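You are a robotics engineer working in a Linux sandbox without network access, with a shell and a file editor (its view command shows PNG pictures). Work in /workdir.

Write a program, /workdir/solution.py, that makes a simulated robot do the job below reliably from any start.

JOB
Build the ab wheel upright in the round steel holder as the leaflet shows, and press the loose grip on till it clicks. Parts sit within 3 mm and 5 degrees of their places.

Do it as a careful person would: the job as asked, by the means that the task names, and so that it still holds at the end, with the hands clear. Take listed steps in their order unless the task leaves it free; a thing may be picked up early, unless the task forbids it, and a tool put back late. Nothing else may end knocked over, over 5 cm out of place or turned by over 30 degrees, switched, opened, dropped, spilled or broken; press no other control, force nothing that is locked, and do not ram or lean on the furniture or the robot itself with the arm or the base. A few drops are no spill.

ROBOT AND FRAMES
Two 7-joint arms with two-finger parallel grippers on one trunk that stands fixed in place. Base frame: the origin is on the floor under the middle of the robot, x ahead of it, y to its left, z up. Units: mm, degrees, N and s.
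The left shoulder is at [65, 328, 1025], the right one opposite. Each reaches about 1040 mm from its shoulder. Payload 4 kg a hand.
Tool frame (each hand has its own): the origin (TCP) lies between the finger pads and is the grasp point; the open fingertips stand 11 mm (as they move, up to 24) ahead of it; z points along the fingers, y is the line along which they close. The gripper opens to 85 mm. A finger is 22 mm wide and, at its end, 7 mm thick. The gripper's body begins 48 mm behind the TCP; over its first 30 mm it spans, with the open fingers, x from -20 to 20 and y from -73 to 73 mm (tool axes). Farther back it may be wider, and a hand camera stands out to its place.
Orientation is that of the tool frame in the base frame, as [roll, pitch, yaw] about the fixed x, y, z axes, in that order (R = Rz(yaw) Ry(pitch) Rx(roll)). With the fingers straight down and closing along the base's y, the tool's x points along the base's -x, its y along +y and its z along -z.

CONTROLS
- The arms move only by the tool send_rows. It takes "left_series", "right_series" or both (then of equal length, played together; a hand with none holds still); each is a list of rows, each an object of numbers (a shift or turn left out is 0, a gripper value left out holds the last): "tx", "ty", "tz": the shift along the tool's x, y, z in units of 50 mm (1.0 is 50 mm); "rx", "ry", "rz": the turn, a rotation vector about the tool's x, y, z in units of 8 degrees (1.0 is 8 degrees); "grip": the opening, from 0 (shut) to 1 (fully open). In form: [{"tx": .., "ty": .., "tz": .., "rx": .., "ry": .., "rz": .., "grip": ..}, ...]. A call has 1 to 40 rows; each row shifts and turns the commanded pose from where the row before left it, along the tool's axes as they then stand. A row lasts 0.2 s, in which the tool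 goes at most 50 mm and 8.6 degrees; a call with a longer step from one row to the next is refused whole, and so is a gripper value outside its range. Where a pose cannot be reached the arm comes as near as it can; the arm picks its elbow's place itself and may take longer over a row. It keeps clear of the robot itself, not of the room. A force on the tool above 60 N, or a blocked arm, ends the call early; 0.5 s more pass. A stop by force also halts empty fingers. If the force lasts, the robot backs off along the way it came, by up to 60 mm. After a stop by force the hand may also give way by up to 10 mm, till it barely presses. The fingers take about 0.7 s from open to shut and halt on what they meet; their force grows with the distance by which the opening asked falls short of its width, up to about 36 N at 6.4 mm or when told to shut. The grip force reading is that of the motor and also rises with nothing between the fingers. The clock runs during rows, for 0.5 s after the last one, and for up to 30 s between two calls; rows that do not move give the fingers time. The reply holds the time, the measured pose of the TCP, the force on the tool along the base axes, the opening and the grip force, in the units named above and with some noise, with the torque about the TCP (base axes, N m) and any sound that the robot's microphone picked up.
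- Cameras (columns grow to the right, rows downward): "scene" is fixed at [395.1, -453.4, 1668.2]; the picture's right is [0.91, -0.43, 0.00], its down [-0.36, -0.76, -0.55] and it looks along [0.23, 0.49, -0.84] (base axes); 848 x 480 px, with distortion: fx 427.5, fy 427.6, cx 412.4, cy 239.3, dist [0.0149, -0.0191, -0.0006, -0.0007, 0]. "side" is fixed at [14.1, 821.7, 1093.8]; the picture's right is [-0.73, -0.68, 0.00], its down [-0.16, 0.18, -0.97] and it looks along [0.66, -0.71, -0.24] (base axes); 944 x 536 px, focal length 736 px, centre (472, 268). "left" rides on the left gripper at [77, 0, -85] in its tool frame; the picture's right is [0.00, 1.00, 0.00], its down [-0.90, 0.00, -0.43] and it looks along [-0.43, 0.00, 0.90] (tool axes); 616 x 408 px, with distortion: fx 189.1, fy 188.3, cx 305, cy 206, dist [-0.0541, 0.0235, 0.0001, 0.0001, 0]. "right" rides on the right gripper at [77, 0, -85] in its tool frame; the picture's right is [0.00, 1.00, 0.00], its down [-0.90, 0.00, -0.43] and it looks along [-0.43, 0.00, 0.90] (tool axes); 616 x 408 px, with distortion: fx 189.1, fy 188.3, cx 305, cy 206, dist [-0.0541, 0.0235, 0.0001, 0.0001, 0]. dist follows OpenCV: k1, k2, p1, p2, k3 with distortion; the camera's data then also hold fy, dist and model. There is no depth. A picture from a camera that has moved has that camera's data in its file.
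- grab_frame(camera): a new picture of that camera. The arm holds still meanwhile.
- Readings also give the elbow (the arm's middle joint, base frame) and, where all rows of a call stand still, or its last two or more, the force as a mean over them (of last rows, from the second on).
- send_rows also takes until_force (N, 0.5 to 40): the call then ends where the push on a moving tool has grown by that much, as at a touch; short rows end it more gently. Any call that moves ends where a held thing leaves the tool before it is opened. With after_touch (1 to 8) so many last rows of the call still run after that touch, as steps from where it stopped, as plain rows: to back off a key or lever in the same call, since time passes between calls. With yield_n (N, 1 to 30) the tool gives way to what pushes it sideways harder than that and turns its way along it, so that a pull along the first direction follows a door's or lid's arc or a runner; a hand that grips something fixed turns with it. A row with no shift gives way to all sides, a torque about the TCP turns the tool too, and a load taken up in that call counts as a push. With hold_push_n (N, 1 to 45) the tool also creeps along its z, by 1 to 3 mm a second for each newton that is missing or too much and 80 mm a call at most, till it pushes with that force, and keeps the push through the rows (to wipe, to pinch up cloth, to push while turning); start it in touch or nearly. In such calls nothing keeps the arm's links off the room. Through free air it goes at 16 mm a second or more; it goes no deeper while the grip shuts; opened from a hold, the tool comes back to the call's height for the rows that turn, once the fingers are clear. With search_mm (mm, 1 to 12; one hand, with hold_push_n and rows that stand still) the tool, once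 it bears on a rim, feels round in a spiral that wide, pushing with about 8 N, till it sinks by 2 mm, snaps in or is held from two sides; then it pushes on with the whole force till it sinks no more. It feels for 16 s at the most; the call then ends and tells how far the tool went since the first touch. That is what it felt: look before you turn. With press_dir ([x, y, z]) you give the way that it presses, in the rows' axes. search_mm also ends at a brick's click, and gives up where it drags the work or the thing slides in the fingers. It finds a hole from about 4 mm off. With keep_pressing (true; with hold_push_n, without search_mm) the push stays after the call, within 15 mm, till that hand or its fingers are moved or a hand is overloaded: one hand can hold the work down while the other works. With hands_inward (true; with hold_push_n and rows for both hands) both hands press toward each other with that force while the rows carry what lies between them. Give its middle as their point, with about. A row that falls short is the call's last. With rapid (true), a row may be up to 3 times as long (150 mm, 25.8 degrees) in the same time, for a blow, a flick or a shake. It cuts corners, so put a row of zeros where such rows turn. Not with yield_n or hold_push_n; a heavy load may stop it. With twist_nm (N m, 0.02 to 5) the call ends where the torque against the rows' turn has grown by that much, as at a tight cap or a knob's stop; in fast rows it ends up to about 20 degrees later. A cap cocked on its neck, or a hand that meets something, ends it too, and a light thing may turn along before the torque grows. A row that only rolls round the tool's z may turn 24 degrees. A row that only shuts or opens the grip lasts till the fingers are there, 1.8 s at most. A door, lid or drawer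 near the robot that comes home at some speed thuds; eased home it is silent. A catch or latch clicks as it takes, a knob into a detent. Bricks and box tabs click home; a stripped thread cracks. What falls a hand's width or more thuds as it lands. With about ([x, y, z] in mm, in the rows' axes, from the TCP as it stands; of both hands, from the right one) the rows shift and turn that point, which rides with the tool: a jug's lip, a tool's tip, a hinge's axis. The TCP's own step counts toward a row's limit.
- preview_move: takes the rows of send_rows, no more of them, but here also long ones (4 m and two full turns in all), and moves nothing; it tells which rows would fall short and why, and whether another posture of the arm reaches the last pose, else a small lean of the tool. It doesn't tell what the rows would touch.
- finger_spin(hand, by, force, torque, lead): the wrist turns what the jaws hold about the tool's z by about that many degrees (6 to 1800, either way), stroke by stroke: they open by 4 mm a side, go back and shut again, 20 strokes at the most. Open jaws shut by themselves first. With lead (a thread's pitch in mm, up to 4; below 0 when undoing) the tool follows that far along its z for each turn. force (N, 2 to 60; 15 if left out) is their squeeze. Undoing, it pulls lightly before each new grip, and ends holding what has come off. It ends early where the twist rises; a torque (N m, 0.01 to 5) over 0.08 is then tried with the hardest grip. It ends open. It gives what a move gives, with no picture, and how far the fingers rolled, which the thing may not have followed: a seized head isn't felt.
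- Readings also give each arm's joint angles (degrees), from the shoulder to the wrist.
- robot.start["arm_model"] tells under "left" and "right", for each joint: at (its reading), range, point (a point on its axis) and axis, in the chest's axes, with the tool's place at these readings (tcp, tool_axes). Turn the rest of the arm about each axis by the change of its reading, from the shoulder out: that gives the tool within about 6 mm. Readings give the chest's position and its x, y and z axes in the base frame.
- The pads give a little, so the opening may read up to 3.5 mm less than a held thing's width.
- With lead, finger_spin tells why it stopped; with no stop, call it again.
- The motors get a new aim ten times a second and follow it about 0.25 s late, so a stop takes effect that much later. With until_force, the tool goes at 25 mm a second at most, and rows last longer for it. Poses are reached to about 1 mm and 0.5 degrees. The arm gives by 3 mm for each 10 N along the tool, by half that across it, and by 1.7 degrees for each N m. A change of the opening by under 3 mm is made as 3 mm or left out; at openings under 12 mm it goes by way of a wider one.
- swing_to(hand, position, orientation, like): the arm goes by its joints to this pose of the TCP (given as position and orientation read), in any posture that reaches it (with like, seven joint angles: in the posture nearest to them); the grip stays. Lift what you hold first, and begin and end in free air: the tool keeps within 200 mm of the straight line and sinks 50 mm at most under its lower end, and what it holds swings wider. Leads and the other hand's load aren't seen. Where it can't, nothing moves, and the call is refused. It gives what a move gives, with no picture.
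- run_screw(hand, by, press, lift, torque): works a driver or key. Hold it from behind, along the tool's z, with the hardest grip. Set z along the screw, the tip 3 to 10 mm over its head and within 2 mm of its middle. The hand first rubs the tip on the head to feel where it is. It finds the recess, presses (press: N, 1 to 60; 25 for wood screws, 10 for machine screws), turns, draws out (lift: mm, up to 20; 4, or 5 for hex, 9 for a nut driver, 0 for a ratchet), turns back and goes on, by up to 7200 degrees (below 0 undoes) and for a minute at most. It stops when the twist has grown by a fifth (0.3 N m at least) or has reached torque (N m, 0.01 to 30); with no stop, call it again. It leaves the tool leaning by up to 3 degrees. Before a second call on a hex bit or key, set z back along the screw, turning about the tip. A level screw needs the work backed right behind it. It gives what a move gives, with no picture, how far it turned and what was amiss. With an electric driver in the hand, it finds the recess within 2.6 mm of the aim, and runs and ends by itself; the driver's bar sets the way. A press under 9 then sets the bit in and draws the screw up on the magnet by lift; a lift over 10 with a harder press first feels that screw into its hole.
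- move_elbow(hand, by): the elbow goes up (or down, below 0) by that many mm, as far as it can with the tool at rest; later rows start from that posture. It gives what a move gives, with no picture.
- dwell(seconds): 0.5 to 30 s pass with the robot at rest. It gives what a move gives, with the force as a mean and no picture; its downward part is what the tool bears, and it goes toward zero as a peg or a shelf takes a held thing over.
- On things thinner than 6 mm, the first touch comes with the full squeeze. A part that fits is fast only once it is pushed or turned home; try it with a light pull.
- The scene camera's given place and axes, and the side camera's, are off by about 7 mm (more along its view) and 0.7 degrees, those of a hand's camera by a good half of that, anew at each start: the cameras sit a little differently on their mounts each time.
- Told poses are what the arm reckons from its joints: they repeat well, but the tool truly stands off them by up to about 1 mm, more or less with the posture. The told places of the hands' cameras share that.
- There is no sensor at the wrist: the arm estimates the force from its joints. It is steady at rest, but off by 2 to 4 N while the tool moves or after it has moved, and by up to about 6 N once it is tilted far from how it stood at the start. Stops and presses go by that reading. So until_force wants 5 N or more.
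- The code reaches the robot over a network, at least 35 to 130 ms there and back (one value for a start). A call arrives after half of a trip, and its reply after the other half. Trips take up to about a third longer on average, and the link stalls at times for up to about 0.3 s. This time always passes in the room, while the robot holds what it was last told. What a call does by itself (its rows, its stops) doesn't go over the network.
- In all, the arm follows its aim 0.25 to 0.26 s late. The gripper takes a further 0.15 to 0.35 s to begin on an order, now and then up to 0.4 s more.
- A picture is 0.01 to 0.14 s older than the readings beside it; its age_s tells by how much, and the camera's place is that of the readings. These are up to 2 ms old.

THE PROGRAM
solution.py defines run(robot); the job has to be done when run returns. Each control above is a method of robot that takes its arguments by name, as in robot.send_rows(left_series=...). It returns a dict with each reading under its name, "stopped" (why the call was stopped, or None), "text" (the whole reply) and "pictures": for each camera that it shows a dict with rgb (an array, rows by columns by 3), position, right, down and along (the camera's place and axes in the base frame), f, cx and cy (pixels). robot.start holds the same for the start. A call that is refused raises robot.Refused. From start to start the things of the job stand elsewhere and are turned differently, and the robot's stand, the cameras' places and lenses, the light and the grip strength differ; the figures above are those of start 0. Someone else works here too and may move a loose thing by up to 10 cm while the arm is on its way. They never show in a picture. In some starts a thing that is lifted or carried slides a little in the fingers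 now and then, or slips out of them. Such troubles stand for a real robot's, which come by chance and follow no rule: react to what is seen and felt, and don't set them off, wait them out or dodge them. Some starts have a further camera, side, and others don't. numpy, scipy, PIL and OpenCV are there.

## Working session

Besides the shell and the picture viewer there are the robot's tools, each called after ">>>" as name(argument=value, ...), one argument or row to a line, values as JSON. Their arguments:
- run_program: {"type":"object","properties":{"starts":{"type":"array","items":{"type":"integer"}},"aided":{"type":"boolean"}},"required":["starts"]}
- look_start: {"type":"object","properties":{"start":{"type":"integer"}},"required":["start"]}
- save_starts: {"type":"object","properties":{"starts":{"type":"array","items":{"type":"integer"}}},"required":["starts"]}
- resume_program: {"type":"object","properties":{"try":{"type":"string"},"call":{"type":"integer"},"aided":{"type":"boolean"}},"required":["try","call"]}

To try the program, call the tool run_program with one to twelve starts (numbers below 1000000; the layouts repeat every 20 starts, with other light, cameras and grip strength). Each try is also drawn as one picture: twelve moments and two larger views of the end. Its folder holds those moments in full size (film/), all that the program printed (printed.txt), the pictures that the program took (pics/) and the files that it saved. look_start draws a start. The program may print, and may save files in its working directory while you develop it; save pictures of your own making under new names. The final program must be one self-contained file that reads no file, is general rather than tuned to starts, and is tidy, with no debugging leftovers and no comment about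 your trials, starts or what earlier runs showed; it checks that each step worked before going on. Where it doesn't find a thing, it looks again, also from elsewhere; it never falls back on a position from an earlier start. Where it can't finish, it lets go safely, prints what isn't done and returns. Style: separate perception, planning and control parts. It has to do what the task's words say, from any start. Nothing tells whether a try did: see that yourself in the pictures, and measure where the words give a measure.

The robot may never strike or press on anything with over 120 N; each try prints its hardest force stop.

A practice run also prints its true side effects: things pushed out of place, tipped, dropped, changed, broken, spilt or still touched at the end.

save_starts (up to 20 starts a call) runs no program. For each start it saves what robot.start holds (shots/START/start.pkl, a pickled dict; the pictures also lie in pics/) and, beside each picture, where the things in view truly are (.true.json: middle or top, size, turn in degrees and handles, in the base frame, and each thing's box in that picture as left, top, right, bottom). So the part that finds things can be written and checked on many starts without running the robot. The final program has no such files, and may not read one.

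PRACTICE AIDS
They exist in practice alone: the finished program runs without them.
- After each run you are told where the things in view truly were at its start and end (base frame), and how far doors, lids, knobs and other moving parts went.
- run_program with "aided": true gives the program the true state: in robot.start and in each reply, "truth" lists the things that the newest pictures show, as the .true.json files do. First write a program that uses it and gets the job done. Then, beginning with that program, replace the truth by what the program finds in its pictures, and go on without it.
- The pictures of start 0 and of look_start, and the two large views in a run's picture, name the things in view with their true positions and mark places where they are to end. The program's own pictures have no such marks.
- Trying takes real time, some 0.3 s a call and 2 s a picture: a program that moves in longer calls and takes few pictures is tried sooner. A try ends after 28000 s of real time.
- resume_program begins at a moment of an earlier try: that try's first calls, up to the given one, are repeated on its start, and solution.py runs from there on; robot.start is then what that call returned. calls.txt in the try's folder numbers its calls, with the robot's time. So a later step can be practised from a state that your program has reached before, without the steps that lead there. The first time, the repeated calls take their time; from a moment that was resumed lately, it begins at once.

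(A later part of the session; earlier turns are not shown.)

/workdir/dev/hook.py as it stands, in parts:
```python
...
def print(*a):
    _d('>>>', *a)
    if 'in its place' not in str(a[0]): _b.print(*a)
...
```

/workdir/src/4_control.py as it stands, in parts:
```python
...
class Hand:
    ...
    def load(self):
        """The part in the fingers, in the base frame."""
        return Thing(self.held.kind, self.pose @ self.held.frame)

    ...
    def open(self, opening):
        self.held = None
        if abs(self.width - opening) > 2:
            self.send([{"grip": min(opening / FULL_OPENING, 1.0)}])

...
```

>>> run_program(
  starts=[70,71,72,73,74,75,76,77,78,79,80,81],
  aided=true,
)

```text
start 70: the program ran to its end; ended at 715 s after 427 calls; force stops 0; side effects: none; picture: runs/015_start70/film.png
truly, at the start (base frame, mm): steel axle holder middle [424.0, -35.0, 791.0], turned -179.0 degrees; ab wheel axle middle [557.0, 237.0, 789.0], turned 1.0 degrees; collar middle [468.0, 331.0, 771.0], turned -89.0 degrees; spoked wheel middle [433.0, 194.0, 777.0], turned -89.0 degrees; spacer middle [388.0, 327.0, 771.0], turned -89.0 degrees; spoked wheel middle [457.0, -268.0, 777.0], turned 99.0 degrees; collar middle [490.0, -404.0, 771.0], turned -78.0 degrees; loose foam grip middle [411.0, -421.0, 814.0], turned -78.0 degrees; left ab wheel parts tray middle [470.0, 235.0, 774.0], turned -89.0 degrees; right ab wheel parts tray middle [470.0, -314.0, 772.0], turned -78.0 degrees; ab wheel leaflet middle [807.0, -109.0, 893.0], turned -72.0 degrees
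truly, at the end (base frame, mm): steel axle holder middle [424.0, -35.0, 791.0], turned -179.0 degrees; ab wheel axle middle [425.0, -31.0, 896.0], turned -76.0 degrees; collar middle [424.0, -32.0, 882.0], turned -92.0 degrees; spoked wheel middle [425.0, 10.0, 884.0], turned -65.0 degrees; spacer middle [388.0, 327.0, 771.0], turned -89.0 degrees; spoked wheel middle [457.0, -268.0, 777.0], turned 99.0 degrees; collar middle [490.0, -404.0, 771.0], turned -78.0 degrees; loose foam grip middle [411.0, -421.0, 814.0], turned -78.0 degrees; right ab wheel parts tray middle [470.0, -314.0, 772.0], turned -78.0 degrees; left ab wheel parts tray middle [470.0, 235.0, 774.0], turned -89.0 degrees
truly, parts that move: table box left latch turns from 0 (shut) to 150 (open) degrees: 148 at the start, 148 to 148 on the way, 148 at the end
axle: it slipped out of the fingers
wheel: it slipped out of the fingers
wheel: it is not to be seen
wheel: it is not to be seen
wheel: it is not to be seen
wheel: it is not to be seen
wheel: it is not to be seen
wheel: it is not to be seen
wheel: it is not to be seen
Not finished: the wheel could not be put on. Still to be put on: wheel, spacer, wheel, collar, loose grip.

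start 71: the program ran to its end; ended at 410 s after 327 calls; force stops 0; side effects: none; picture: runs/015_start71/film.png
truly, at the start (base frame, mm): steel axle holder middle [447.0, -34.0, 791.0], turned -58.0 degrees; ab wheel axle middle [502.0, 234.0, 789.0], turned 0.0 degrees; collar middle [415.0, 331.0, 771.0], turned -90.0 degrees; spoked wheel middle [377.0, 195.0, 777.0], turned -90.0 degrees; spacer middle [335.0, 329.0, 771.0], turned -90.0 degrees; spoked wheel middle [377.0, -266.0, 777.0], turned -92.0 degrees; collar middle [411.0, -404.0, 771.0], turned -92.0 degrees; loose foam grip middle [331.0, -402.0, 814.0], turned -92.0 degrees; left ab wheel parts tray middle [415.0, 235.0, 774.0], turned -90.0 degrees; right ab wheel parts tray middle [414.0, -312.0, 772.0], turned -92.0 degrees; ab wheel leaflet middle [732.0, -142.0, 893.0], turned -110.0 degrees; tee shirt middle [836.0, 260.0, 782.0], its own corners (two of the hem, then the upper outer ends) [[1091.0, 145.0, 763.0], [1091.0, 308.0, 769.0], [746.0, 355.0, 795.0], [735.0, 153.0, 806.0]], the middle of its top edge [615.0, 264.0, 768.0], 34% lying open
truly, at the end (base frame, mm): steel axle holder middle [447.0, -34.0, 791.0], turned -58.0 degrees; ab wheel axle middle [448.0, -35.0, 895.0], turned -83.0 degrees; collar middle [448.0, -35.0, 882.0], turned -101.0 degrees; spoked wheel middle [447.0, -35.0, 902.0], turned -5.0 degrees; spacer middle [447.0, -35.0, 922.0], turned -74.0 degrees; spoked wheel middle [448.0, -35.0, 942.0], turned -125.0 degrees; collar middle [447.0, -34.0, 962.0], turned -94.0 degrees; loose foam grip middle [448.0, -35.0, 1020.0], turned -109.0 degrees; right ab wheel parts tray middle [414.0, -312.0, 772.0], turned -92.0 degrees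; left ab wheel parts tray middle [415.0, 235.0, 774.0], turned -90.0 degrees; ab wheel leaflet middle [732.0, -142.0, 893.0], turned -110.0 degrees
truly, parts that move: table box left latch turns from 0 (shut) to 150 (open) degrees: 148 at the start, 148 to 148 on the way, 148 at the end
wheel: it slipped out of the fingers
loose grip: it slipped out of the fingers
The ab wheel is built.

start 72: the program ran to its end; ended at 363 s after 304 calls; force stops 0; side effects: none; picture: runs/015_start72/film.png
truly, at the start (base frame, mm): steel axle holder middle [611.0, -90.0, 791.0], turned -66.0 degrees; ab wheel axle middle [706.0, 173.0, 789.0], turned -6.0 degrees; collar middle [630.0, 278.0, 771.0], turned -96.0 degrees; spoked wheel middle [578.0, 147.0, 777.0], turned -96.0 degrees; spacer middle [550.0, 284.0, 771.0], turned -96.0 degrees; spoked wheel middle [574.0, -316.0, 777.0], turned -93.0 degrees; collar middle [604.0, -455.0, 771.0], turned -93.0 degrees; loose foam grip middle [525.0, -451.0, 814.0], turned -93.0 degrees; left ab wheel parts tray middle [620.0, 182.0, 774.0], turned -96.0 degrees; right ab wheel parts tray middle [610.0, -363.0, 772.0], turned -93.0 degrees
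truly, at the end (base frame, mm): steel axle holder middle [611.0, -90.0, 791.0], turned -66.0 degrees; ab wheel axle middle [611.0, -89.0, 895.0], turned -58.0 degrees; collar middle [610.0, -90.0, 882.0], turned -100.0 degrees; spoked wheel middle [611.0, -90.0, 902.0], turned -125.0 degrees; spacer middle [610.0, -90.0, 922.0], turned -101.0 degrees; spoked wheel middle [610.0, -89.0, 942.0], turned -125.0 degrees; collar middle [610.0, -89.0, 962.0], turned -99.0 degrees; loose foam grip middle [611.0, -89.0, 1020.0], turned -86.0 degrees; right ab wheel parts tray middle [610.0, -363.0, 772.0], turned -93.0 degrees; left ab wheel parts tray middle [619.0, 182.0, 774.0], turned -96.0 degrees
truly, parts that move: table box left latch turns from 0 (shut) to 150 (open) degrees: 148 at the start, 148 to 148 on the way, 148 at the end
The ab wheel is built.

start 73: the program ran to its end; ended at 699 s after 586 calls; force stops 0; side effects: ab grip on the floor; picture: runs/015_start73/film.png
truly, at the start (base frame, mm): steel axle holder middle [551.0, 81.0, 791.0], turned 120.0 degrees; ab wheel axle middle [652.0, 334.0, 789.0], turned 0.0 degrees; collar middle [565.0, 431.0, 771.0], turned -90.0 degrees; spoked wheel middle [527.0, 295.0, 777.0], turned -90.0 degrees; spacer middle [485.0, 429.0, 771.0], turned -90.0 degrees; spoked wheel middle [527.0, -170.0, 777.0], turned -90.0 degrees; collar middle [565.0, -307.0, 771.0], turned -90.0 degrees; loose foam grip middle [485.0, -307.0, 814.0], turned -90.0 degrees; left ab wheel parts tray middle [565.0, 335.0, 774.0], turned -90.0 degrees; right ab wheel parts tray middle [565.0, -215.0, 772.0], turned -90.0 degrees
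truly, at the end (base frame, mm): steel axle holder middle [551.0, 81.0, 791.0], turned 120.0 degrees; ab wheel axle middle [552.0, 81.0, 895.0], turned -60.0 degrees; collar middle [552.0, 81.0, 882.0], turned -101.0 degrees; spoked wheel middle [552.0, 81.0, 902.0], turned -65.0 degrees; spacer middle [551.0, 82.0, 922.0], turned -85.0 degrees; spoked wheel middle [551.0, 81.0, 942.0], turned -125.0 degrees; collar middle [551.0, 82.0, 962.0], turned -105.0 degrees; loose foam grip middle [-178.0, -430.0, 18.0], turned -154.0 degrees; left ab wheel parts tray middle [565.0, 335.0, 774.0], turned -90.0 degrees; right ab wheel parts tray middle [565.0, -215.0, 772.0], turned -90.0 degrees
truly, parts that move: table box left latch turns from 0 (shut) to 150 (open) degrees: 148 at the start, 148 to 148 on the way, 148 at the end
axle: it slipped out of the fingers
collar: it slipped out of the fingers
wheel: it slipped out of the fingers
loose grip: it slipped out of the fingers
loose grip: it is not to be seen
loose grip: it is not to be seen
loose grip: it is not to be seen
loose grip: it is not to be seen
loose grip: it is not to be seen
loose grip: it is not to be seen
loose grip: it is not to be seen
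Not finished: the loose grip could not be put on. Still to be put on: loose grip.

start 74: the program ran to its end; ended at 448 s after 354 calls; force stops 0; side effects: none; picture: runs/015_start74/film.png
truly, at the start (base frame, mm): steel axle holder middle [517.0, 9.0, 791.0], turned -45.0 degrees; ab wheel axle middle [552.0, 284.0, 789.0], turned 0.0 degrees; collar middle [465.0, 381.0, 771.0], turned -90.0 degrees; spoked wheel middle [427.0, 245.0, 777.0], turned -90.0 degrees; spacer middle [385.0, 379.0, 771.0], turned -90.0 degrees; spoked wheel middle [420.0, -218.0, 777.0], turned -87.0 degrees; collar middle [464.0, -353.0, 771.0], turned -87.0 degrees; loose foam grip middle [384.0, -357.0, 814.0], turned -87.0 degrees; left ab wheel parts tray middle [465.0, 285.0, 774.0], turned -90.0 degrees; right ab wheel parts tray middle [460.0, -261.0, 772.0], turned -87.0 degrees; ab wheel leaflet middle [788.0, -83.0, 893.0], turned -99.0 degrees
truly, at the end (base frame, mm): steel axle holder middle [517.0, 9.0, 791.0], turned -45.0 degrees; ab wheel axle middle [517.0, 10.0, 895.0], turned -74.0 degrees; collar middle [517.0, 9.0, 882.0], turned -84.0 degrees; spoked wheel middle [518.0, 10.0, 902.0], turned -65.0 degrees; spacer middle [518.0, 10.0, 922.0], turned -85.0 degrees; spoked wheel middle [517.0, 10.0, 942.0], turned -126.0 degrees; collar middle [517.0, 10.0, 962.0], turned -109.0 degrees; loose foam grip middle [517.0, 10.0, 1020.0], turned -102.0 degrees; right ab wheel parts tray middle [460.0, -261.0, 772.0], turned -87.0 degrees; left ab wheel parts tray middle [465.0, 285.0, 774.0], turned -90.0 degrees
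truly, parts that move: table box left latch turns from 0 (shut) to 150 (open) degrees: 148 at the start, 148 to 148 on the way, 148 at the end
wheel: it slipped out of the fingers
wheel: it slipped out of the fingers
collar: it slipped out of the fingers
The ab wheel is built.

start 75: the program ran to its end; ended at 966 s after 664 calls; force stops 0; side effects: none; picture: runs/015_start75/film.png
truly, at the start (base frame, mm): steel axle holder middle [549.0, 29.0, 791.0], turned 143.0 degrees; ab wheel axle middle [602.0, 284.0, 789.0], turned 0.0 degrees; collar middle [515.0, 381.0, 771.0], turned -90.0 degrees; spoked wheel middle [477.0, 245.0, 777.0], turned -90.0 degrees; spacer middle [435.0, 379.0, 771.0], turned -90.0 degrees; spoked wheel middle [519.0, -218.0, 777.0], turned 105.0 degrees; collar middle [510.0, -358.0, 771.0], turned -89.0 degrees; loose foam grip middle [430.0, -359.0, 814.0], turned -89.0 degrees; right ab wheel parts tray middle [509.0, -266.0, 772.0], turned -89.0 degrees; left ab wheel parts tray middle [515.0, 285.0, 774.0], turned -90.0 degrees; ab wheel leaflet middle [824.0, -67.0, 893.0], turned -84.0 degrees
truly, at the end (base frame, mm): steel axle holder middle [549.0, 29.0, 791.0], turned 143.0 degrees; ab wheel axle middle [550.0, 28.0, 895.0], turned -57.0 degrees; collar middle [549.0, 28.0, 882.0], turned -97.0 degrees; spoked wheel middle [550.0, 28.0, 902.0], turned -65.0 degrees; spacer middle [550.0, 28.0, 922.0], turned -85.0 degrees; spoked wheel middle [550.0, 28.0, 942.0], turned 55.0 degrees; collar middle [549.0, 28.0, 962.0], turned -105.0 degrees; loose foam grip middle [431.0, -424.0, 785.0], turned 147.0 degrees; left ab wheel parts tray middle [515.0, 285.0, 774.0], turned -90.0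 degrees; right ab wheel parts tray middle [508.0, -266.0, 772.0], turned -89.0 degrees
truly, parts that move: table box left latch turns from 0 (shut) to 150 (open) degrees: 148 at the start, 148 to 148 on the way, 148 at the end
axle: it slipped out of the fingers
wheel: it slipped out of the fingers
loose grip: it slipped out of the fingers
loose grip: it doesn't sit in the fingers as it should
loose grip: it doesn't sit in the fingers as it should
loose grip: it doesn't sit in the fingers as it should
loose grip: it doesn't sit in the fingers as it should
loose grip: it doesn't sit in the fingers as it should
loose grip: it doesn't sit in the fingers as it should
loose grip: it doesn't sit in the fingers as it should
Not finished: the loose grip could not be put on. Still to be put on: loose grip.

start 76: the program ran to its end; ended at 643 s after 830 calls; force stops 0; side effects: none; picture: runs/015_start76/film.png
truly, at the start (base frame, mm): steel axle holder middle [463.0, -6.0, 791.0], turned -122.0 degrees; ab wheel axle middle [551.0, 285.0, 789.0], turned 0.0 degrees; collar middle [465.0, 381.0, 771.0], turned -90.0 degrees; spoked wheel middle [427.0, 245.0, 777.0], turned -90.0 degrees; spacer middle [385.0, 379.0, 771.0], turned -90.0 degrees; spoked wheel middle [430.0, -224.0, 777.0], turned -93.0 degrees; collar middle [460.0, -363.0, 771.0], turned -93.0 degrees; loose foam grip middle [380.0, -359.0, 814.0], turned -93.0 degrees; left ab wheel parts tray middle [465.0, 285.0, 774.0], turned -90.0 degrees; right ab wheel parts tray middle [466.0, -271.0, 772.0], turned -93.0 degrees
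truly, at the end (base frame, mm): steel axle holder middle [463.0, -6.0, 791.0], turned -122.0 degrees; ab wheel axle middle [464.0, -7.0, 895.0], turned -83.0 degrees; collar middle [464.0, -7.0, 882.0], turned -113.0 degrees; spoked wheel middle [463.0, -7.0, 902.0], turned -65.0 degrees; spacer middle [463.0, -7.0, 922.0], turned -96.0 degrees; spoked wheel middle [463.0, -6.0, 942.0], turned -124.0 degrees; collar middle [464.0, -7.0, 962.0], turned -82.0 degrees; loose foam grip middle [395.0, -358.0, 821.0], turned -93.0 degrees; right ab wheel parts tray middle [466.0, -271.0, 772.0], turned -93.0 degrees; left ab wheel parts tray middle [465.0, 285.0, 774.0], turned -90.0 degrees; table box left latch middle [687.0, -577.0, 879.0], turned to 148.0 degrees (shut 0.0, open 150.0); green t-shirt middle [463.0, -730.0, 790.0], its own corners (two of the hem, then the upper outer ends) [[386.0, -709.0, 762.0], [452.0, -759.0, 765.0], [451.0, -816.0, 761.0], [408.0, -641.0, 761.0]], the middle of its top edge [562.0, -755.0, 769.0], 18% lying open
truly, parts that move: table box left latch turns from 0 (shut) to 150 (open) degrees: 148 at the start, 148 to 148 on the way, 148 at the end
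collar: it slipped out of the fingers
loose grip: the arm finds no way there
loose grip: the arm finds no way there
loose grip: the arm finds no way there
loose grip: it is not to be seen
loose grip: the arm finds no way there
loose grip: the arm finds no way there
loose grip: the arm finds no way there
loose grip: the arm finds no way there
Not finished: the loose grip could not be put on. Still to be put on: loose grip.

start 77: the program ran to its end; ended at 676 s after 577 calls; force stops 0; side effects: none; picture: runs/015_start77/film.png
truly, at the start (base frame, mm): steel axle holder middle [484.0, -40.0, 791.0], turned 118.0 degrees; ab wheel axle middle [602.0, 234.0, 789.0], turned 0.0 degrees; collar middle [515.0, 331.0, 771.0], turned -90.0 degrees; spoked wheel middle [477.0, 195.0, 777.0], turned -90.0 degrees; spacer middle [435.0, 329.0, 771.0], turned -90.0 degrees; spoked wheel middle [477.0, -268.0, 777.0], turned -85.0 degrees; collar middle [528.0, -401.0, 771.0], turned -85.0 degrees; loose foam grip middle [448.0, -409.0, 814.0], turned -85.0 degrees; left ab wheel parts tray middle [515.0, 235.0, 774.0], turned -90.0 degrees; right ab wheel parts tray middle [519.0, -310.0, 772.0], turned -85.0 degrees
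truly, at the end (base frame, mm): steel axle holder middle [484.0, -40.0, 791.0], turned 118.0 degrees; ab wheel axle middle [484.0, -40.0, 895.0], turned -92.0 degrees; collar middle [485.0, -40.0, 882.0], turned -92.0 degrees; spoked wheel middle [485.0, -40.0, 902.0], turned -65.0 degrees; spacer middle [484.0, -40.0, 922.0], turned -87.0 degrees; spoked wheel middle [480.0, -280.0, 788.0], turned -84.0 degrees; collar middle [528.0, -401.0, 771.0], turned -85.0 degrees; loose foam grip middle [448.0, -409.0, 814.0], turned -85.0 degrees; right ab wheel parts tray middle [519.0, -310.0, 772.0], turned -85.0 degrees; left ab wheel parts tray middle [516.0, 235.0, 774.0], turned -90.0 degrees
truly, parts that move: table box left latch turns from 0 (shut) to 150 (open) degrees: 148 at the start, 148 to 148 on the way, 148 at the end
axle: it slipped out of the fingers
wheel: it slipped out of the fingers
wheel: it slipped out of the fingers
wheel: the arm finds no way there
wheel: the arm finds no way there
wheel: the arm finds no way there
wheel: the arm finds no way there
wheel: the arm finds no way there
wheel: the arm finds no way there
wheel: the arm finds no way there
Not finished: the wheel could not be put on. Still to be put on: wheel, collar, loose grip.

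start 78: the program ran to its end; ended at 500 s after 397 calls; force stops 0; side effects: none; picture: runs/015_start78/film.png
truly, at the start (base frame, mm): steel axle holder middle [614.0, -115.0, 791.0], turned 100.0 degrees; ab wheel axle middle [658.0, 165.0, 789.0], turned -7.0 degrees; collar middle [584.0, 271.0, 771.0], turned -97.0 degrees; spoked wheel middle [530.0, 141.0, 777.0], turned -97.0 degrees; spacer middle [504.0, 279.0, 771.0], turned -97.0 degrees; spoked wheel middle [523.0, -317.0, 777.0], turned -87.0 degrees; collar middle [568.0, -452.0, 771.0], turned -87.0 degrees; loose foam grip middle [488.0, -456.0, 814.0], turned -87.0 degrees; left ab wheel parts tray middle [573.0, 176.0, 774.0], turned -97.0 degrees; right ab wheel parts tray middle [563.0, -360.0, 772.0], turned -87.0 degrees
truly, at the end (base frame, mm): steel axle holder middle [614.0, -115.0, 791.0], turned 100.0 degrees; ab wheel axle middle [614.0, -115.0, 895.0], turned -55.0 degrees; collar middle [614.0, -115.0, 882.0], turned -96.0 degrees; spoked wheel middle [614.0, -115.0, 902.0], turned -64.0 degrees; spacer middle [614.0, -115.0, 922.0], turned -96.0 degrees; spoked wheel middle [614.0, -115.0, 942.0], turned -124.0 degrees; collar middle [614.0, -115.0, 962.0], turned -102.0 degrees; loose foam grip middle [614.0, -115.0, 1020.0], turned -80.0 degrees; right ab wheel parts tray middle [564.0, -360.0, 772.0], turned -87.0 degrees; left ab wheel parts tray middle [573.0, 176.0, 774.0], turned -97.0 degrees
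truly, parts that move: table box left latch turns from 0 (shut) to 150 (open) degrees: 148 at the start, 148 to 148 on the way, 148 at the end
axle: it slipped out of the fingers
spacer: it slipped out of the fingers
loose grip: it slipped out of the fingers
The ab wheel is built.

start 79: the program ran to its end; ended at 571 s after 471 calls; force stops 0; side effects: none; picture: runs/015_start79/film.png
truly, at the start (base frame, mm): steel axle holder middle [523.0, 29.0, 791.0], turned -76.0 degrees; ab wheel axle middle [604.0, 326.0, 789.0], turned -1.0 degrees; collar middle [519.0, 424.0, 771.0], turned -91.0 degrees; spoked wheel middle [478.0, 289.0, 777.0], turned -91.0 degrees; spacer middle [439.0, 424.0, 771.0], turned -91.0 degrees; spoked wheel middle [476.0, -174.0, 777.0], turned -93.0 degrees; collar middle [508.0, -313.0, 771.0], turned -93.0 degrees; loose foam grip middle [428.0, -309.0, 814.0], turned -93.0 degrees; left ab wheel parts tray middle [517.0, 328.0, 774.0], turned -91.0 degrees; right ab wheel parts tray middle [512.0, -221.0, 772.0], turned -93.0 degrees; ab wheel leaflet middle [813.0, -2.0, 893.0], turned -80.0 degrees
truly, at the end (base frame, mm): steel axle holder middle [578.0, 45.0, 791.0], turned -77.0 degrees; ab wheel axle middle [578.0, 44.0, 895.0], turned -61.0 degrees; collar middle [578.0, 44.0, 962.0], turned -99.0 degrees; spoked wheel middle [577.0, 44.0, 942.0], turned -55.0 degrees; spacer middle [578.0, 44.0, 922.0], turned -87.0 degrees; spoked wheel middle [578.0, 44.0, 902.0], turned -115.0 degrees; collar middle [578.0, 44.0, 882.0], turned -78.0 degrees; loose foam grip middle [578.0, 44.0, 1020.0], turned -100.0 degrees; left ab wheel parts tray middle [517.0, 328.0, 774.0], turned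 -91.0 degrees; right ab wheel parts tray middle [512.0, -221.0, 772.0], turned -93.0 degrees
truly, parts that move: table box left latch turns from 0 (shut) to 150 (open) degrees: 148 at the start, 148 to 148 on the way, 148 at the end
collar: it is no longer where it was
collar: it slipped out of the fingers
wheel: it slipped out of the fingers
loose grip: it slipped out of the fingers
The ab wheel is built.

start 80: the program ran to its end; ended at 615 s after 453 calls; force stops 0; side effects: none; picture: runs/015_start80/film.png
truly, at the start (base frame, mm): steel axle holder middle [584.0, 102.0, 791.0], turned -100.0 degrees; ab wheel axle middle [652.0, 384.0, 789.0], turned 0.0 degrees; collar middle [565.0, 481.0, 771.0], turned -90.0 degrees; spoked wheel middle [527.0, 345.0, 777.0], turned -90.0 degrees; spacer middle [485.0, 479.0, 771.0], turned -90.0 degrees; spoked wheel middle [533.0, -116.0, 777.0], turned -90.0 degrees; collar middle [571.0, -253.0, 771.0], turned -90.0 degrees; loose foam grip middle [491.0, -253.0, 814.0], turned -90.0 degrees; left ab wheel parts tray middle [565.0, 385.0, 774.0], turned -90.0 degrees; right ab wheel parts tray middle [571.0, -161.0, 772.0], turned -90.0 degrees
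truly, at the end (base frame, mm): steel axle holder middle [584.0, 102.0, 791.0], turned -100.0 degrees; ab wheel axle middle [584.0, 103.0, 895.0], turned -56.0 degrees; collar middle [584.0, 103.0, 882.0], turned -97.0 degrees; spoked wheel middle [585.0, 103.0, 902.0], turned -65.0 degrees; spacer middle [585.0, 103.0, 922.0], turned -85.0 degrees; spoked wheel middle [583.0, 103.0, 942.0], turned -125.0 degrees; collar middle [583.0, 103.0, 962.0], turned -106.0 degrees; loose foam grip middle [584.0, 103.0, 1020.0], turned -105.0 degrees; left ab wheel parts tray middle [565.0, 385.0, 774.0], turned -90.0 degrees; right ab wheel parts tray middle [571.0, -160.0, 772.0], turned -90.0 degrees
truly, parts that move: table box left latch turns from 0 (shut) to 150 (open) degrees: 148 at the start, 148 to 148 on the way, 148 at the end
axle: it doesn't sit in the fingers as it should
wheel: it slipped out of the fingers
loose grip: it slipped out of the fingers
loose grip: it doesn't sit in the fingers as it should
loose grip: it doesn't sit in the fingers as it should
The ab wheel is built.

start 81: the program ran to its end; ended at 451 s after 369 calls; force stops 0; side effects: none; picture: runs/015_start81/film.png
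truly, at the start (base frame, mm): steel axle holder middle [585.0, 54.0, 791.0], turned -55.0 degrees; ab wheel axle middle [702.0, 334.0, 789.0], turned 0.0 degrees; collar middle [615.0, 431.0, 771.0], turned -90.0 degrees; spoked wheel middle [577.0, 295.0, 777.0], turned -90.0 degrees; spacer middle [535.0, 429.0, 771.0], turned -90.0 degrees; spoked wheel middle [577.0, -170.0, 777.0], turned -90.0 degrees; collar middle [615.0, -307.0, 771.0], turned -90.0 degrees; loose foam grip middle [535.0, -307.0, 814.0], turned -90.0 degrees; left ab wheel parts tray middle [615.0, 335.0, 774.0], turned -90.0 degrees; right ab wheel parts tray middle [615.0, -215.0, 772.0], turned -90.0 degrees; ab wheel leaflet middle [920.0, -52.0, 893.0], turned -78.0 degrees
truly, at the end (base frame, mm): steel axle holder middle [585.0, 54.0, 791.0], turned -55.0 degrees; ab wheel axle middle [585.0, 55.0, 895.0], turned -62.0 degrees; collar middle [585.0, 55.0, 882.0], turned -84.0 degrees; spoked wheel middle [586.0, 55.0, 902.0], turned -65.0 degrees; spacer middle [586.0, 55.0, 922.0], turned -94.0 degrees; spoked wheel middle [585.0, 55.0, 942.0], turned -124.0 degrees; collar middle [585.0, 55.0, 962.0], turned -105.0 degrees; loose foam grip middle [585.0, 55.0, 1020.0], turned -94.0 degrees; left ab wheel parts tray middle [615.0, 335.0, 774.0], turned -90.0 degrees; right ab wheel parts tray middle [615.0, -215.0, 772.0], turned -90.0 degrees
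truly, parts that move: table box left latch turns from 0 (shut) to 150 (open) degrees: 148 at the start, 148 to 148 on the way, 148 at the end
wheel: it slipped out of the fingers
loose grip: it slipped out of the fingers
The ab wheel is built.
```

```bash
cd /workdir; f() { grep -v -E "^\s+fit \(|holder \[|axle \[.*tilt=0$" runs/015_start$1/debug.txt | cut -c1-190; }; echo == 77; f 77 | grep -n "" | awk -F: '/spacer: in its place/{p=1} p{print}' | head -48; echo == 76;  f 76 | awk '/INJECT/{p=1} p{print}' | head -60
```

```text
== 77
97:>>> spacer: in its place
98:  [325 #64] sight_stack r 2 wheel [484.1 -40.8 901.9] tilt=0.0 err=[-0.9 -0.8 -0.1] tilt=0 dis=[ 0.6  0.6 -0. ]
99:  [330 #65] resight r moved=0.7 wheel [ 477.3 -268.2  776.5] tilt=0.0 sup=1.00 err=[ 0.3 -0.2 -0.5] tilt=0
100:  [340 #66] take r tcp=[ 481.9 -312.8  797.3] hd=96 w=9.9 F=[1.4, -1.3, 1.7] foot=[ 477.3 -268.2  763.5]
101:  [342 #66] lift r tcp=[ 482.  -312.7  823.1] hd=96 w=9.9 F=[0.2, -1.3, -0.3] foot=[ 477.5 -268.3  789. ]
102:>>> INJECT carry wheel row 11/18
103:      t=343.3 right [482.3, -312.5, 918.2] F=[1.3, 0.0, 1.8] w=0.0 stop=stopped in row 4 (right hand): the held thing left the tool; the commanded pose is now the measured one heard=None
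104:>>> wheel: it slipped out of the fingers
105:  [348 #66] free_hand r tcp=[ 483.5 -328.1  984.2] hd=96 w=20.0 F=[1.2, -1.3, 0.9]
106:  [353 #68] check_seat r False
107:  [360 #70] survey r 2 views
108:        collar [484.8 -41.5 881.9] tilt=0.0 err=[-0.2 -1.5 -0.1] tilt=0
109:        wheel [484.8 -41.5 901.9] tilt=0.0 err=[-0.2 -1.5 -0.1] tilt=0
110:        spacer [484.8 -41.5 921.9] tilt=0.0 err=[ 0.8 -1.5 -0.1] tilt=0
111:        wheel [ 480.8 -279.3  778.3] tilt=0.1 sup=1.00 err=[-0.2  0.7 -9.7] tilt=8
112:        loose grip [ 447.7 -408.4  814.2] tilt=0.1 sup=1.00 err=[-0.3  0.6  0.2] tilt=0
113:        collar [ 527.4 -401.   770.7] tilt=0.0 sup=1.00 err=[-0.6  0.  -0.3] tilt=0
114:  [368 #72] sight_stack r 2 wheel [484.2 -40.5 901.9] tilt=0.0 err=[-0.8 -0.5 -0.1] tilt=0 dis=[ 0.5  0.3 -0. ]
115:  [373 #73] resight r moved=8.7 wheel [ 480.6 -279.4  787. ] tilt=7.5 sup=1.00 err=[-0.4  0.6 -1. ] tilt=8
116:  [376 #74] resight r moved=0.5 wheel [ 480.6 -279.   787.4] tilt=7.5 sup=1.00 err=[-0.4  1.  -0.6] tilt=8
117:  [384 #75] take r tcp=[ 522.5 -299.9  804.7] hd=155 w=9.9 F=[1.5, -1.6, 2.6] foot=[ 480.1 -277.4  774.5]
118:  [386 #75] lift r tcp=[ 522.8 -299.   830. ] hd=155 w=9.9 F=[1.1, -0.8, 0.4] foot=[ 480.5 -276.5  799.6]
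119:      preview: right hand would fall short: row 2 (row 2: joint 6 at its end (1 is at the shoulder); short by 38.0 mm and 0.0 degrees; another posture of the arm rea
120:      preview: right hand would fall short: row 2, 3 (row 2: joint 6 at its end (1 is at the shoulder); short by 87.0 mm and 0.0 degrees; another posture of the arm 
121:      preview: right hand would fall short: row 2 (row 2: joint 6 at its end (1 is at the shoulder); short by 38.0 mm and 0.0 degrees; another posture of the arm rea
122:      preview: right hand would fall short: row 2, 3 (row 2: joint 6 at its end (1 is at the shoulder); short by 87.0 mm and 0.0 degrees; another posture of the arm 
123:      preview: right hand would fall short: row 2, 3 (row 2: joint 6 at its end (1 is at the shoulder); short by 38.0 mm and 0.0 degrees; another posture of the arm 
124:      preview: right hand would fall short: row 2, 3 (row 2: joint 6 at its end (1 is at the shoulder); short by 87.0 mm and 0.0 degrees; another posture of the arm 
125:      preview: right hand would fall short: row 2, 3, 4, 5, 6 (row 2: joint 6 at its end (1 is at the shoulder); short by 38.0 mm and 0.0 degrees; another posture of
126:      preview: right hand would fall short: row 2, 3, 4, 5, 6 (row 2: joint 6 at its end (1 is at the shoulder); short by 87.0 mm and 0.0 degrees; another posture of
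127:      preview: right hand would fall short: row 2, 3, 4, 5 (row 2: joint 6 at its end (1 is at the shoulder); short by 38.0 mm and 0.0 degrees; another posture of th
128:      preview: right hand would fall short: row 2, 3, 4, 5 (row 2: joint 6 at its end (1 is at the shoulder); short by 87.0 mm and 0.0 degrees; another posture of th
129:      preview: right hand would fall short: row 2, 3, 4, 5 (row 2: joint 6 at its end (1 is at the shoulder); short by 38.0 mm and 0.0 degrees; no clear posture reac
130:      preview: right hand would fall short: row 2, 3, 4, 5 (row 2: joint 6 at its end (1 is at the shoulder); short by 87.0 mm and 0.0 degrees; no clear posture reac
131:      preview: right hand would fall short: row 1 (row 1: joint 6 at its end (1 is at the shoulder); short by 187.0 mm and 0.0 degrees; no clear posture reaches the 
132:      preview: right hand would fall short: row 2, 3, 4 (row 2: joint 6 at its end (1 is at the shoulder); short by 187.0 mm and 0.0 degrees; no clear posture reache
133:      preview: right hand would fall short: row 1 (row 1: joint 6 at its end (1 is at the shoulder); short by 208.0 mm and 0.0 degrees; no clear posture reaches the 
134:      preview: right hand would fall short: row 2, 3, 4 (row 2: joint 6 at its end (1 is at the shoulder); short by 187.0 mm and 0.0 degrees; no clear posture reache
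135:>>> wheel: the arm finds no way there
136:  [394 #75] put_back r tcp=[ 521.1 -300.9  854.3] hd=155 w=9.9 F=[1.5, -0.1, 0.4] foot=[ 478.7 -278.2  824.2]
137:      t=397.1 right [521.5, -300.7, 804.6] F=[1.4, -1.9, 2.6] w=9.9 stop=stopped in row 14 (right hand): the force on the tool changed by as much as was asked; the commanded pose now  heard=
138:  [401 #75] free_hand r tcp=[ 535.9 -310.5  868.9] hd=155 w=22.4 F=[-0.2, 0.8, 0.5]
139:  [408 #77] check_seat r False
140:  [414 #79] survey r 2 views
141:        collar [484.4 -41.6 881.9] tilt=0.0 err=[-0.6 -1.6 -0.1] tilt=0
142:        wheel [484.4 -41.6 901.9] tilt=0.0 err=[-0.6 -1.6 -0.1] tilt=0
143:        spacer [484.4 -41.6 921.9] tilt=0.0 err=[ 0.4 -1.6 -0.1] tilt=0
144:        wheel [ 479.3 -279.7  778.4] tilt=0.1 sup=1.00 err=[ 0.3  0.3 -9.6] tilt=8
== 76
>>> INJECT lift collar row 2/4
>>> collar: it slipped out of the fingers
  [176 #28] free_hand l tcp=[452.3 412.7 873.3] hd=-70 w=19.9 F=[1.0, -2.2, -2.3]
  [182 #30] check_seat l False
  [189 #32] survey l 2 views
        wheel [427.3 245.6 777.2] tilt=0.0 sup=1.00 err=[0.3 0.6 0.2] tilt=0
        wheel [ 430.5 -224.7  776.9] tilt=0.0 sup=1.00 err=[ 0.5 -0.7 -0.1] tilt=0
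        loose grip [ 380.7 -358.9  814.1] tilt=0.1 sup=0.79 err=[0.7 0.1 0.1] tilt=0
        spacer [385.3 379.6 770.3] tilt=0.0 sup=1.00 err=[ 0.3  0.6 -0.7] tilt=0
        collar [ 460.4 -363.5  770.7] tilt=0.0 sup=1.00 err=[ 0.4 -0.5 -0.3] tilt=0
        collar [465.  382.3 770.8] tilt=0.0 sup=1.00 err=[-0.   1.3 -0.2] tilt=0
  [208 #37] resight l moved=1.2 collar [464.2 381.4 770.8] tilt=0.0 sup=1.00 err=[-0.8  0.4 -0.2] tilt=0
  [218 #38] take l tcp=[459.1 390.7 790. ] hd=-60 w=34.8 F=[-0.5, -1.8, -1.6] foot=[464.2 381.4 763.8]
  [219 #38] lift l tcp=[458.9 391.1 815.7] hd=-60 w=34.8 F=[1.9, -2.2, -3.6] foot=[464.  381.8 789.5]
        held collar [ 462.1   -6.5 1061.6] tilt=1.8 sup=0.81 err=[ 0.1  0.5 -1.4] tilt=0 shift [ 0.1 -0.6 -1.5] turn=1.6
  [225 #40] sight_load l foot-axis=[-1.1  0.2 38. ]
        held collar [ 462.1   -5.8 1028.5] tilt=0.5 sup=0.80 err=[ 0.1  0.2 -1.5] tilt=1 shift [ 0.2 -0.1 -0.4] turn=0.4
  [226 #42] sight_load l foot-axis=[-1.   0.6  4.8]
  [228 #42] bring_over_axis l tcp=[ 461.6    5.  1050.9] hd=-80 w=34.8 F=[0.9, -1.7, -3.3] foot=[ 463.5   -6.6 1023.2]
  [231 #42] thread l tcp=[ 461.8    4.9 1029.7] hd=-80 w=34.8 F=[0.4, -1.5, -1.2] foot=[ 463.7   -6.7 1002. ]
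  [238 #42] lower l tcp=[461.    4.8 902. ] hd=-80 w=34.8 F=[3.5, -1.2, -1.2] foot=[462.9  -6.8 874.3]
  [246 #44] check_seat l True
>>> collar: in its place
  [251 #45] resight l moved=0.6 wheel [427.  245.6 776.4] tilt=0.0 sup=1.00 err=[-0.   0.6 -0.6] tilt=0
  [259 #46] take l tcp=[426.9 290.7 797. ] hd=-90 w=10.1 F=[2.7, 0.0, -0.7] foot=[427.  245.6 763.4]
  [260 #46] lift l tcp=[427.  291.4 822.4] hd=-90 w=10.1 F=[0.2, -0.2, -4.5] foot=[427.1 246.4 788.7]
        held wheel [ 463.1   -6.2 1064.4] tilt=6.0 sup=0.97 err=[0.1 0.8 0.4] tilt=6 shift [ 0.  -0.2 -4.9] turn=6.1
  [265 #48] sight_load l foot-axis=[-0.8  1.6 34.8]
        held wheel [ 463.6   -5.4 1035. ] tilt=0.1 sup=0.97 err=[0.6 0.6 0. ] tilt=0 shift [ 0.1 -0.1 -0.1] turn=0.0
  [267 #50] sight_load l foot-axis=[0.2 1.1 5.3]
  [269 #50] bring_over_axis l tcp=[ 442.9   36.5 1056.4] hd=-65 w=10.1 F=[2.6, -1.1, -4.2] foot=[ 463.3   -6.9 1022.9]
  [272 #50] thread l tcp=[ 442.1   37.1 1036.4] hd=-65 w=10.1 F=[1.0, -1.6, -2.4] foot=[ 462.4   -6.3 1002.7]
  [278 #50] lower l tcp=[442.1  37.6 924. ] hd=-65 w=10.1 F=[0.7, -0.8, -2.8] foot=[462.4  -5.7 890.3]
  [286 #52] sight_stack l 2 wheel [463.1  -5.8 901.7] tilt=0.0 err=[ 0.1  0.2 -0.3] tilt=0 dis=[ 0.7 -0.7  0. ]
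  [286 #52] check_seat l True
>>> wheel: in its place
  [290 #53] resight l moved=1.3 spacer [384.2 379.3 769.8] tilt=0.0 sup=1.00 err=[-0.8  0.3 -1.2] tilt=0
  [301 #54] take l tcp=[381.6 387.9 788.2] hd=-70 w=48.0 F=[0.6, -2.0, -1.3] foot=[384.2 379.3 762.8]
  [303 #54] lift l tcp=[381.4 387.9 813.2] hd=-70 w=48.0 F=[-0.3, -1.0, -3.5] foot=[384.  379.3 787.8]
        held spacer [ 462.5   -4.3 1065.6] tilt=0.6 sup=0.96 err=[-0.5  0.7 -0.4] tilt=0 shift [ 0.5 -0.   0.9] turn=0.6
  [309 #56] sight_load l foot-axis=[-0.6  1.5 42. ]
        held spacer [ 462.1   -3.8 1030.4] tilt=0.8 sup=0.97 err=[ 0.1  1.2 -0.6] tilt=1 shift [ 0.  -0.1 -0.2] turn=0.9
  [310 #58] sight_load l foot-axis=[-1.   1.9  6.7]
  [312 #58] bring_over_axis l tcp=[ 461.1    2.4 1046.7] hd=-75 w=48.0 F=[1.2, -1.0, -0.7] foot=[ 463.3   -6.2 1021.8]
  [315 #58] thread l tcp=[ 460.9    3.  1027.1] hd=-75 w=48.0 F=[1.9, -1.7, -0.2] foot=[ 463.1   -5.6 1002.2]
  [320 #58] lower l tcp=[461.    2.  941.8] hd=-75 w=48.0 F=[1.9, -0.9, -0.5] foot=[463.2  -6.6 916.9]
  [328 #60] sight_stack l 2 wheel [463.5  -5.9 901.7] tilt=0.0 err=[ 0.5  1.1 -0.3] tilt=0 dis=[ 0.1 -0.8  0. ]
  [328 #60] check_seat l True
>>> spacer: in its place
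  [332 #62] sight_stack r 2 wheel [463.8  -7.1 901.7] tilt=0.0 err=[ 0.8 -0.1 -0.3] tilt=0 dis=[-0.5  1.4 -0. ]
  [337 #63] resight r moved=0.8 wheel [ 430.8 -224.5  776.1] tilt=0.0 sup=1.00 err=[ 0.8 -0.5 -0.9] tilt=0
  [349 #64] take r tcp=[ 427.4 -269.3  797.6] hd=86 w=10.1 F=[0.4, -1.0, -0.7] foot=[ 430.8 -224.5  763.1]
  [350 #64] lift r tcp=[ 428.3 -269.6  822.2] hd=86 w=10.1 F=[-0.1, 0.2, -2.6] foot=[ 431.8 -224.7  788. ]
        held wheel [ 463.4   -8.6 1067.1] tilt=3.1 sup=1.00 err=[ 0.4 -0.6 -0.9] tilt=3 shift [ 0.1 -0.6 -1.9] turn=3.1
  [355 #66] sight_load r foot-axis=[-0.8 -2.1 37.5]
        held wheel [ 464.1   -8.  1034.3] tilt=0.1 sup=1.00 err=[ 1.1 -2.  -0.7] tilt=0 shift [ 0.   0.1 -0.1] turn=0.1
  [356 #68] sight_load r foot-axis=[ 0.2 -1.   4.6]
  [358 #68] bring_over_axis r tcp=[ 437.3  -44.7 1056.6] hd=56 w=10.1 F=[-0.7, -1.2, -2.5] foot=[ 463.5   -7.4 1022.5]
  [360 #68] thread r tcp=[ 437.5  -44.3 1036.3] hd=56 w=10.1 F=[-0.3, -1.5, -2.6] foot=[ 463.8   -7.  1002.2]
  [365 #68] lower r tcp=[437.1 -43.9 963.8] hd=56 w=10.1 F=[0.6, -0.4, -2.8] foot=[463.4  -6.5 929.9]
```

```bash
cd /workdir; cat > dev/a8.py <<'E'
import re,glob,pickle,numpy as np
rows=[]
for f in sorted(glob.glob('/workdir/runs/01[0-9]_start*/debug.txt')):
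    L=pickle.load(open(f.replace('debug.txt','log.pkl'),'rb'))
    G={}
    for e in L:
        for h in e['held']:
            if h[1]=='wheel': G.setdefault(h[0][0],[]).append(e['r'][h[0]+'_grasp_force'])
    hand=None; first=False; sw=[]; slips=[]
    for l in open(f):
        m=re.search(r'\] take ([lr]) ',l)
        if m: hand=m.group(1); first=True
        m=re.match(r'\s+held (.+?) \[.*turn=([\d.]+)',l)
        if m:
            if m.group(1)=='wheel' and first: sw.append(hand+m.group(2))
            first=False
        if 'left the tool' in l: slips.append(hand)
    rows.append((np.mean(sum(G.values(),[])) if G else 0,f.split('/')[-2][:3]+'/'+f.split('/')[-2][9:],{k:round(np.mean(v)) for k,v in G.items()},sw,slips))
for r in sorted(rows,key=lambda r:r[0]): print(r[1],*r[2].values(),*r[3],'SLIP '+''.join(r[4]) if r[4] else '',end=' | ')
E
python3 dev/a8.py
```

```text
010/12  | 010/2  | 015/70  | 013/65 20 20 l0.1 r1.3  | 011/35 21 21 l0.0 r2.5  | 013/60 22 22 l0.3 r0.2  | 015/78 23 22 l0.2 r0.5  | 011/40 23 24 l0.2 r0.1  | 013/66 24 24 l0.1 r4.5  | 012/51 25 24 l0.5 r0.1  | 010/9 25 25 l0.3 r0.2  | 015/79 25 25 r0.3 l0.3  | 012/41 25 25 l0.3 r0.2  | 011/44 26 26 l2.5 r0.1  | 010/6 27 26 l0.5 r0.1  | 012/50 27 27 l0.1 r0.1  | 015/73 28 28 l0.4 r0.1  | 012/48 28 27 l0.5 r0.3  | 013/68 28 28 l0.3 r0.5 SLIP r | 013/69 29 28 l3.9 r0.2  | 015/74 29 29 l0.9 r0.2  | 015/71 30 30 l0.3 r0.2  | 012/52 32 32 l0.3 r0.1  | 010/1 32 32 l0.2 r0.1  | 010/7 33 33 l0.1 r0.2  | 012/59 34 34 l0.2 r0.2  | 012/45 35 34 l0.1 r0.1  | 015/77 35 l0.1 SLIP r | 012/46 35 35 l8.9 r2.2  | 010/3 36 36 l0.4 r0.1  | 011/34 36 36 l0.1 r0.1  | 013/63 36 36 l0.2 r1.8  | 012/43 36 36 l0.4 r3.7  | 011/32 36 l0.3 SLIP r | 010/11 37 37 l0.3 r0.1  | 012/32 37 37 l2.2 r0.1  | 015/80 37 37 l0.2 r0.2  | 011/22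 37 38 l0.3 r0.3  | 013/64 38 38 l0.3 r0.2  | 015/81 38 38 l0.2 r0.1  | 010/8 38 38 l3.2 r2.4  | 013/61 38 38 l0.4 r0.2  | 012/47 39 39 l0.1 r0.2  | 011/38 39 39 l0.4 r0.2  | 015/75 39 39 l0.3 r0.2  | 011/37 40 40 l0.4 r0.1  | 011/29 40 40 l0.4 r0.3  | 010/4 40 41 l0.1 r0.2  | 010/5 41 41 l0.1 r0.1  | 010/10 42 42 l0.1 r0.1  | 012/39 43 42 l0.1 r0.3  | 013/62 43 43 l0.2 r14.3 SLIP l | 011/39 43 l0.1 SLIP r | 011/36 44 44 l0.1 r0.2  | 011/33 44 44 l0.3 r0.1  | 013/67 45 44 l4.5 r6.3 SLIP rr | 015/72 45 45 l0.5 r0.2  | 015/76 45 45 l6.1 r3.1  | 
```

```bash
cd /workdir; f() { grep -v -E "^\s+fit \((0.7|10)|holder \[|axle \[.*tilt=0$|^        (collar|wheel|spacer) \[.*tilt=0.0 err" runs/015_start$1/debug.txt | cut -c1-210; }; echo == 76;  f 76 | tac | awk '{print} /collar: in its place/{exit}' | tac | grep -v preview | head -24; f 76 | tac | awk '{print} /collar: in its place/{exit}' | tac | grep preview | head -8; echo == 75; f 75 | awk '/INJECT.*grip/{p=1} p{print}' | head -28
```

```text
== 76
>>> collar: in its place
  [421 #79] resight r moved=45.5 loose grip [ 380.4 -357.8  814.7] tilt=0.2 sup=0.79 err=[-0.6  0.2  0.7] tilt=0
  [430 #80] resight r moved=1.8 loose grip [ 381.8 -358.8  814.4] tilt=0.3 sup=0.79 err=[ 0.8 -0.8  0.4] tilt=0
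        fit (4, 4, 1) loose grip [ 381.8 -358.9  813.9] tilt=0.4 sup=0.96 err=[ 0.8 -0.9 -0.1] tilt=0 shift [ 0.  -0.2 -0.5] 
  [438 #81] take r tcp=[ 380.1 -368.2  830.1] hd=81 w=30.5 F=[-0.7, -0.3, -1.0] foot=[ 381.6 -358.6  763.9]
  [439 #81] lift r tcp=[ 380.3 -368.3  855. ] hd=81 w=30.5 F=[-1.0, -0.6, -2.1] foot=[ 381.8 -358.7  788.8]
>>> loose grip: the arm finds no way there
  [448 #81] put_back r tcp=[ 379.9 -368.3  879.1] hd=82 w=30.5 F=[-0.3, -0.6, -2.7] foot=[ 382.  -358.7  812.9]
      t=449.9 right [380.8, -368.3, 849.9] F=[0.1, -0.7, -0.4] w=30.5 stop=stopped in row 9 (right hand): the force on the tool changed by as much as was asked; the commanded pose now l heard=None
  [454 #81] free_hand r tcp=[ 377.3 -390.9  909. ] hd=82 w=42.5 F=[-1.1, -0.6, -1.9]
  [458 #81] check_seat r False
  [483 #89] survey r 8 views
        loose grip [ 395.3 -347.9  818. ] tilt=19.4 sup=0.71 err=[ 0.3 10.1 -3. ] tilt=18
>>> loose grip: the arm finds no way there
  [483 #89] free_hand l tcp=[ 325.   200.9 1120.8] hd=0 w=85.0 F=[-1.3, -0.4, -0.6]
  [483 #89] check_seat l False
  [504 #93] survey l 4 views
        loose grip [ 394.2 -363.   820.9] tilt=17.5 sup=0.92 err=[-0.8 -5.  -0.1] tilt=18
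>>> loose grip: the arm finds no way there
  [511 #93] free_hand r tcp=[ 377.3 -390.8  908.8] hd=82 w=84.7 F=[-0.7, -0.7, -1.3]
  [518 #93] check_seat r False
  [545 #101] survey r 8 views
>>> loose grip: it is not to be seen
  [545 #101] free_hand r tcp=[ 377.3 -390.9  908.8] hd=82 w=84.7 F=[-0.7, -0.8, -1.3]
      preview: right hand would fall short: row 4 (row 4: joint 6, 7 at its end (1 is at the shoulder); short by 1.0 mm and 3.0 degrees; another posture of the arm r
      preview: right hand would fall short: row 4, 5 (row 4: joint 6, 7 at its end (1 is at the shoulder); short by 3.0 mm and 14.0 degrees; another posture of the a
      preview: right hand would fall short: row 2, 3, 4, 5 (row 2: joint 6, 7 at its end (1 is at the shoulder); short by 173.0 mm and 0.0 degrees; another posture o
      preview: right hand would fall short: row 2, 3, 4, 5 (row 2: joint 6, 7 at its end (1 is at the shoulder); short by 223.0 mm and 0.0 degrees; another posture o
      preview: right hand would fall short: row 2, 3, 4, 5 (row 2: joint 6, 7 at its end (1 is at the shoulder); short by 173.0 mm and 0.0 degrees; another posture o
      preview: right hand would fall short: row 2, 3, 4, 5 (row 2: joint 6, 7 at its end (1 is at the shoulder); short by 223.0 mm and 0.0 degrees; another posture o
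      preview: right hand would fall short: row 2, 3, 4, 5 (row 2: joint 6, 7 at its end (1 is at the shoulder); short by 173.0 mm and 0.0 degrees; another posture o
      preview: right hand would fall short: row 2, 3, 4, 5 (row 2: joint 6, 7 at its end (1 is at the shoulder); short by 223.0 mm and 0.0 degrees; another posture o
== 75
>>> INJECT up loose grip row 3/23
      t=464.9 right [426.6, -368.4, 1091.8] F=[-0.5, -0.4, -1.5] w=0.0 stop=None heard=thud
>>> loose grip: it slipped out of the fingers
  [469 #82] free_hand r tcp=[ 418.9 -390.7 1151.1] hd=70 w=19.9 F=[-0.8, 0.0, -0.7]
  [476 #84] sight_stack r 2 wheel [549.3  28.2 942.1] tilt=0.0 err=[-0.7  0.2  0.1] tilt=0 dis=[ 0.8  0.1 -0. ]
  [476 #84] check_seat r False
  [483 #86] survey r 2 views
        loose grip [ 436.6 -423.6  782.8] tilt=103.2 sup=0.97 err=[-0.4 -1.6 -3.2] tilt=104
  [490 #88] sight_stack r 2 wheel [549.9  27.6 942.1] tilt=0.0 err=[-0.1 -0.4  0.1] tilt=0 dis=[ 0.3  0.9 -0. ]
  [498 #89] resight r moved=3.6 loose grip [ 436.5 -422.5  786.2] tilt=103.4 sup=0.97 err=[-0.5 -0.5  0.2] tilt=104
  [499 #90] resight r moved=1.9 loose grip [ 436.5 -423.5  787.9] tilt=103.6 sup=0.97 err=[-0.5 -1.5  1.9] tilt=104
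        fit (4, 4, 1) loose grip [ 436.4 -423.1  787.9] tilt=103.8 sup=0.94 err=[-0.6 -1.1  1.9] tilt=104 shift [-0.1  0.4  0. ] 
  [510 #91] take r tcp=[ 437.  -430.   799.8] hd=-88 w=19.3 F=[-0.5, 0.1, 0.5] foot=[ 434.9 -374.4  799.7]
  [512 #91] lift r tcp=[ 436.2 -429.9  824.6] hd=-88 w=19.3 F=[-0.1, 0.9, -1.2] foot=[ 434.1 -374.3  824.6]
        held loose grip [ 550.4   27.8 1107.1] tilt=1.8 sup=0.30 err=[-1.6 -1.2  1.1] tilt=1 shift [-0.7  0.7 -0.5] turn=2.0
>>> loose grip: it doesn't sit in the fingers as it should
  [530 #93] put_back r tcp=[ 438.9 -430.2  849.8] hd=-88 w=19.3 F=[-1.7, 0.7, -0.1] foot=[ 436.8 -374.6  849.8]
      t=533.3 right [439.9, -430.4, 799.6] F=[-0.9, -0.3, 0.4] w=19.3 stop=stopped in row 14 (right hand): the force on the tool changed by as much as was asked; the commanded pose now  heard=None
  [538 #93] free_hand r tcp=[ 440.3 -445.6  865.5] hd=-88 w=31.1 F=[-0.2, 0.6, -1.3]
  [547 #95] sight_stack r 2 wheel [549.4  27.6 942.1] tilt=0.0 err=[-0.6 -0.4  0.1] tilt=0 dis=[ 0.9  0.7 -0. ]
  [547 #95] check_seat r False
  [554 #97] survey r 2 views
        loose grip [ 439.4 -423.2  782.6] tilt=102.7 sup=0.97 err=[-0.6 -1.2 -3.4] tilt=104
  [562 #99] sight_stack r 2 wheel [549.6  27.7 942.1] tilt=0.0 err=[-0.4 -0.3  0.1] tilt=0 dis=[ 0.6  1.  -0. ]
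  [569 #100] resight r moved=3.7 loose grip [ 439.4 -422.   786. ] tilt=102.9 sup=0.97 err=[-0.6 -0.  -0. ] tilt=104
  [571 #101] resight r moved=2.5 loose grip [ 439.5 -423.5  788. ] tilt=103.1 sup=0.97 err=[-0.5 -1.5  2. ] tilt=104
        fit (4, 4, 1) loose grip [ 439.2 -423.8  788.1] tilt=103.4 sup=0.95 err=[-0.8 -1.8  2.1] tilt=104 shift [-0.3 -0.3  0.1] 
  [579 #102] take r tcp=[ 439.9 -430.7  800.2] hd=-88 w=19.6 F=[-0.3, 1.6, 0.9] foot=[ 437.9 -374.4  799.4]
```

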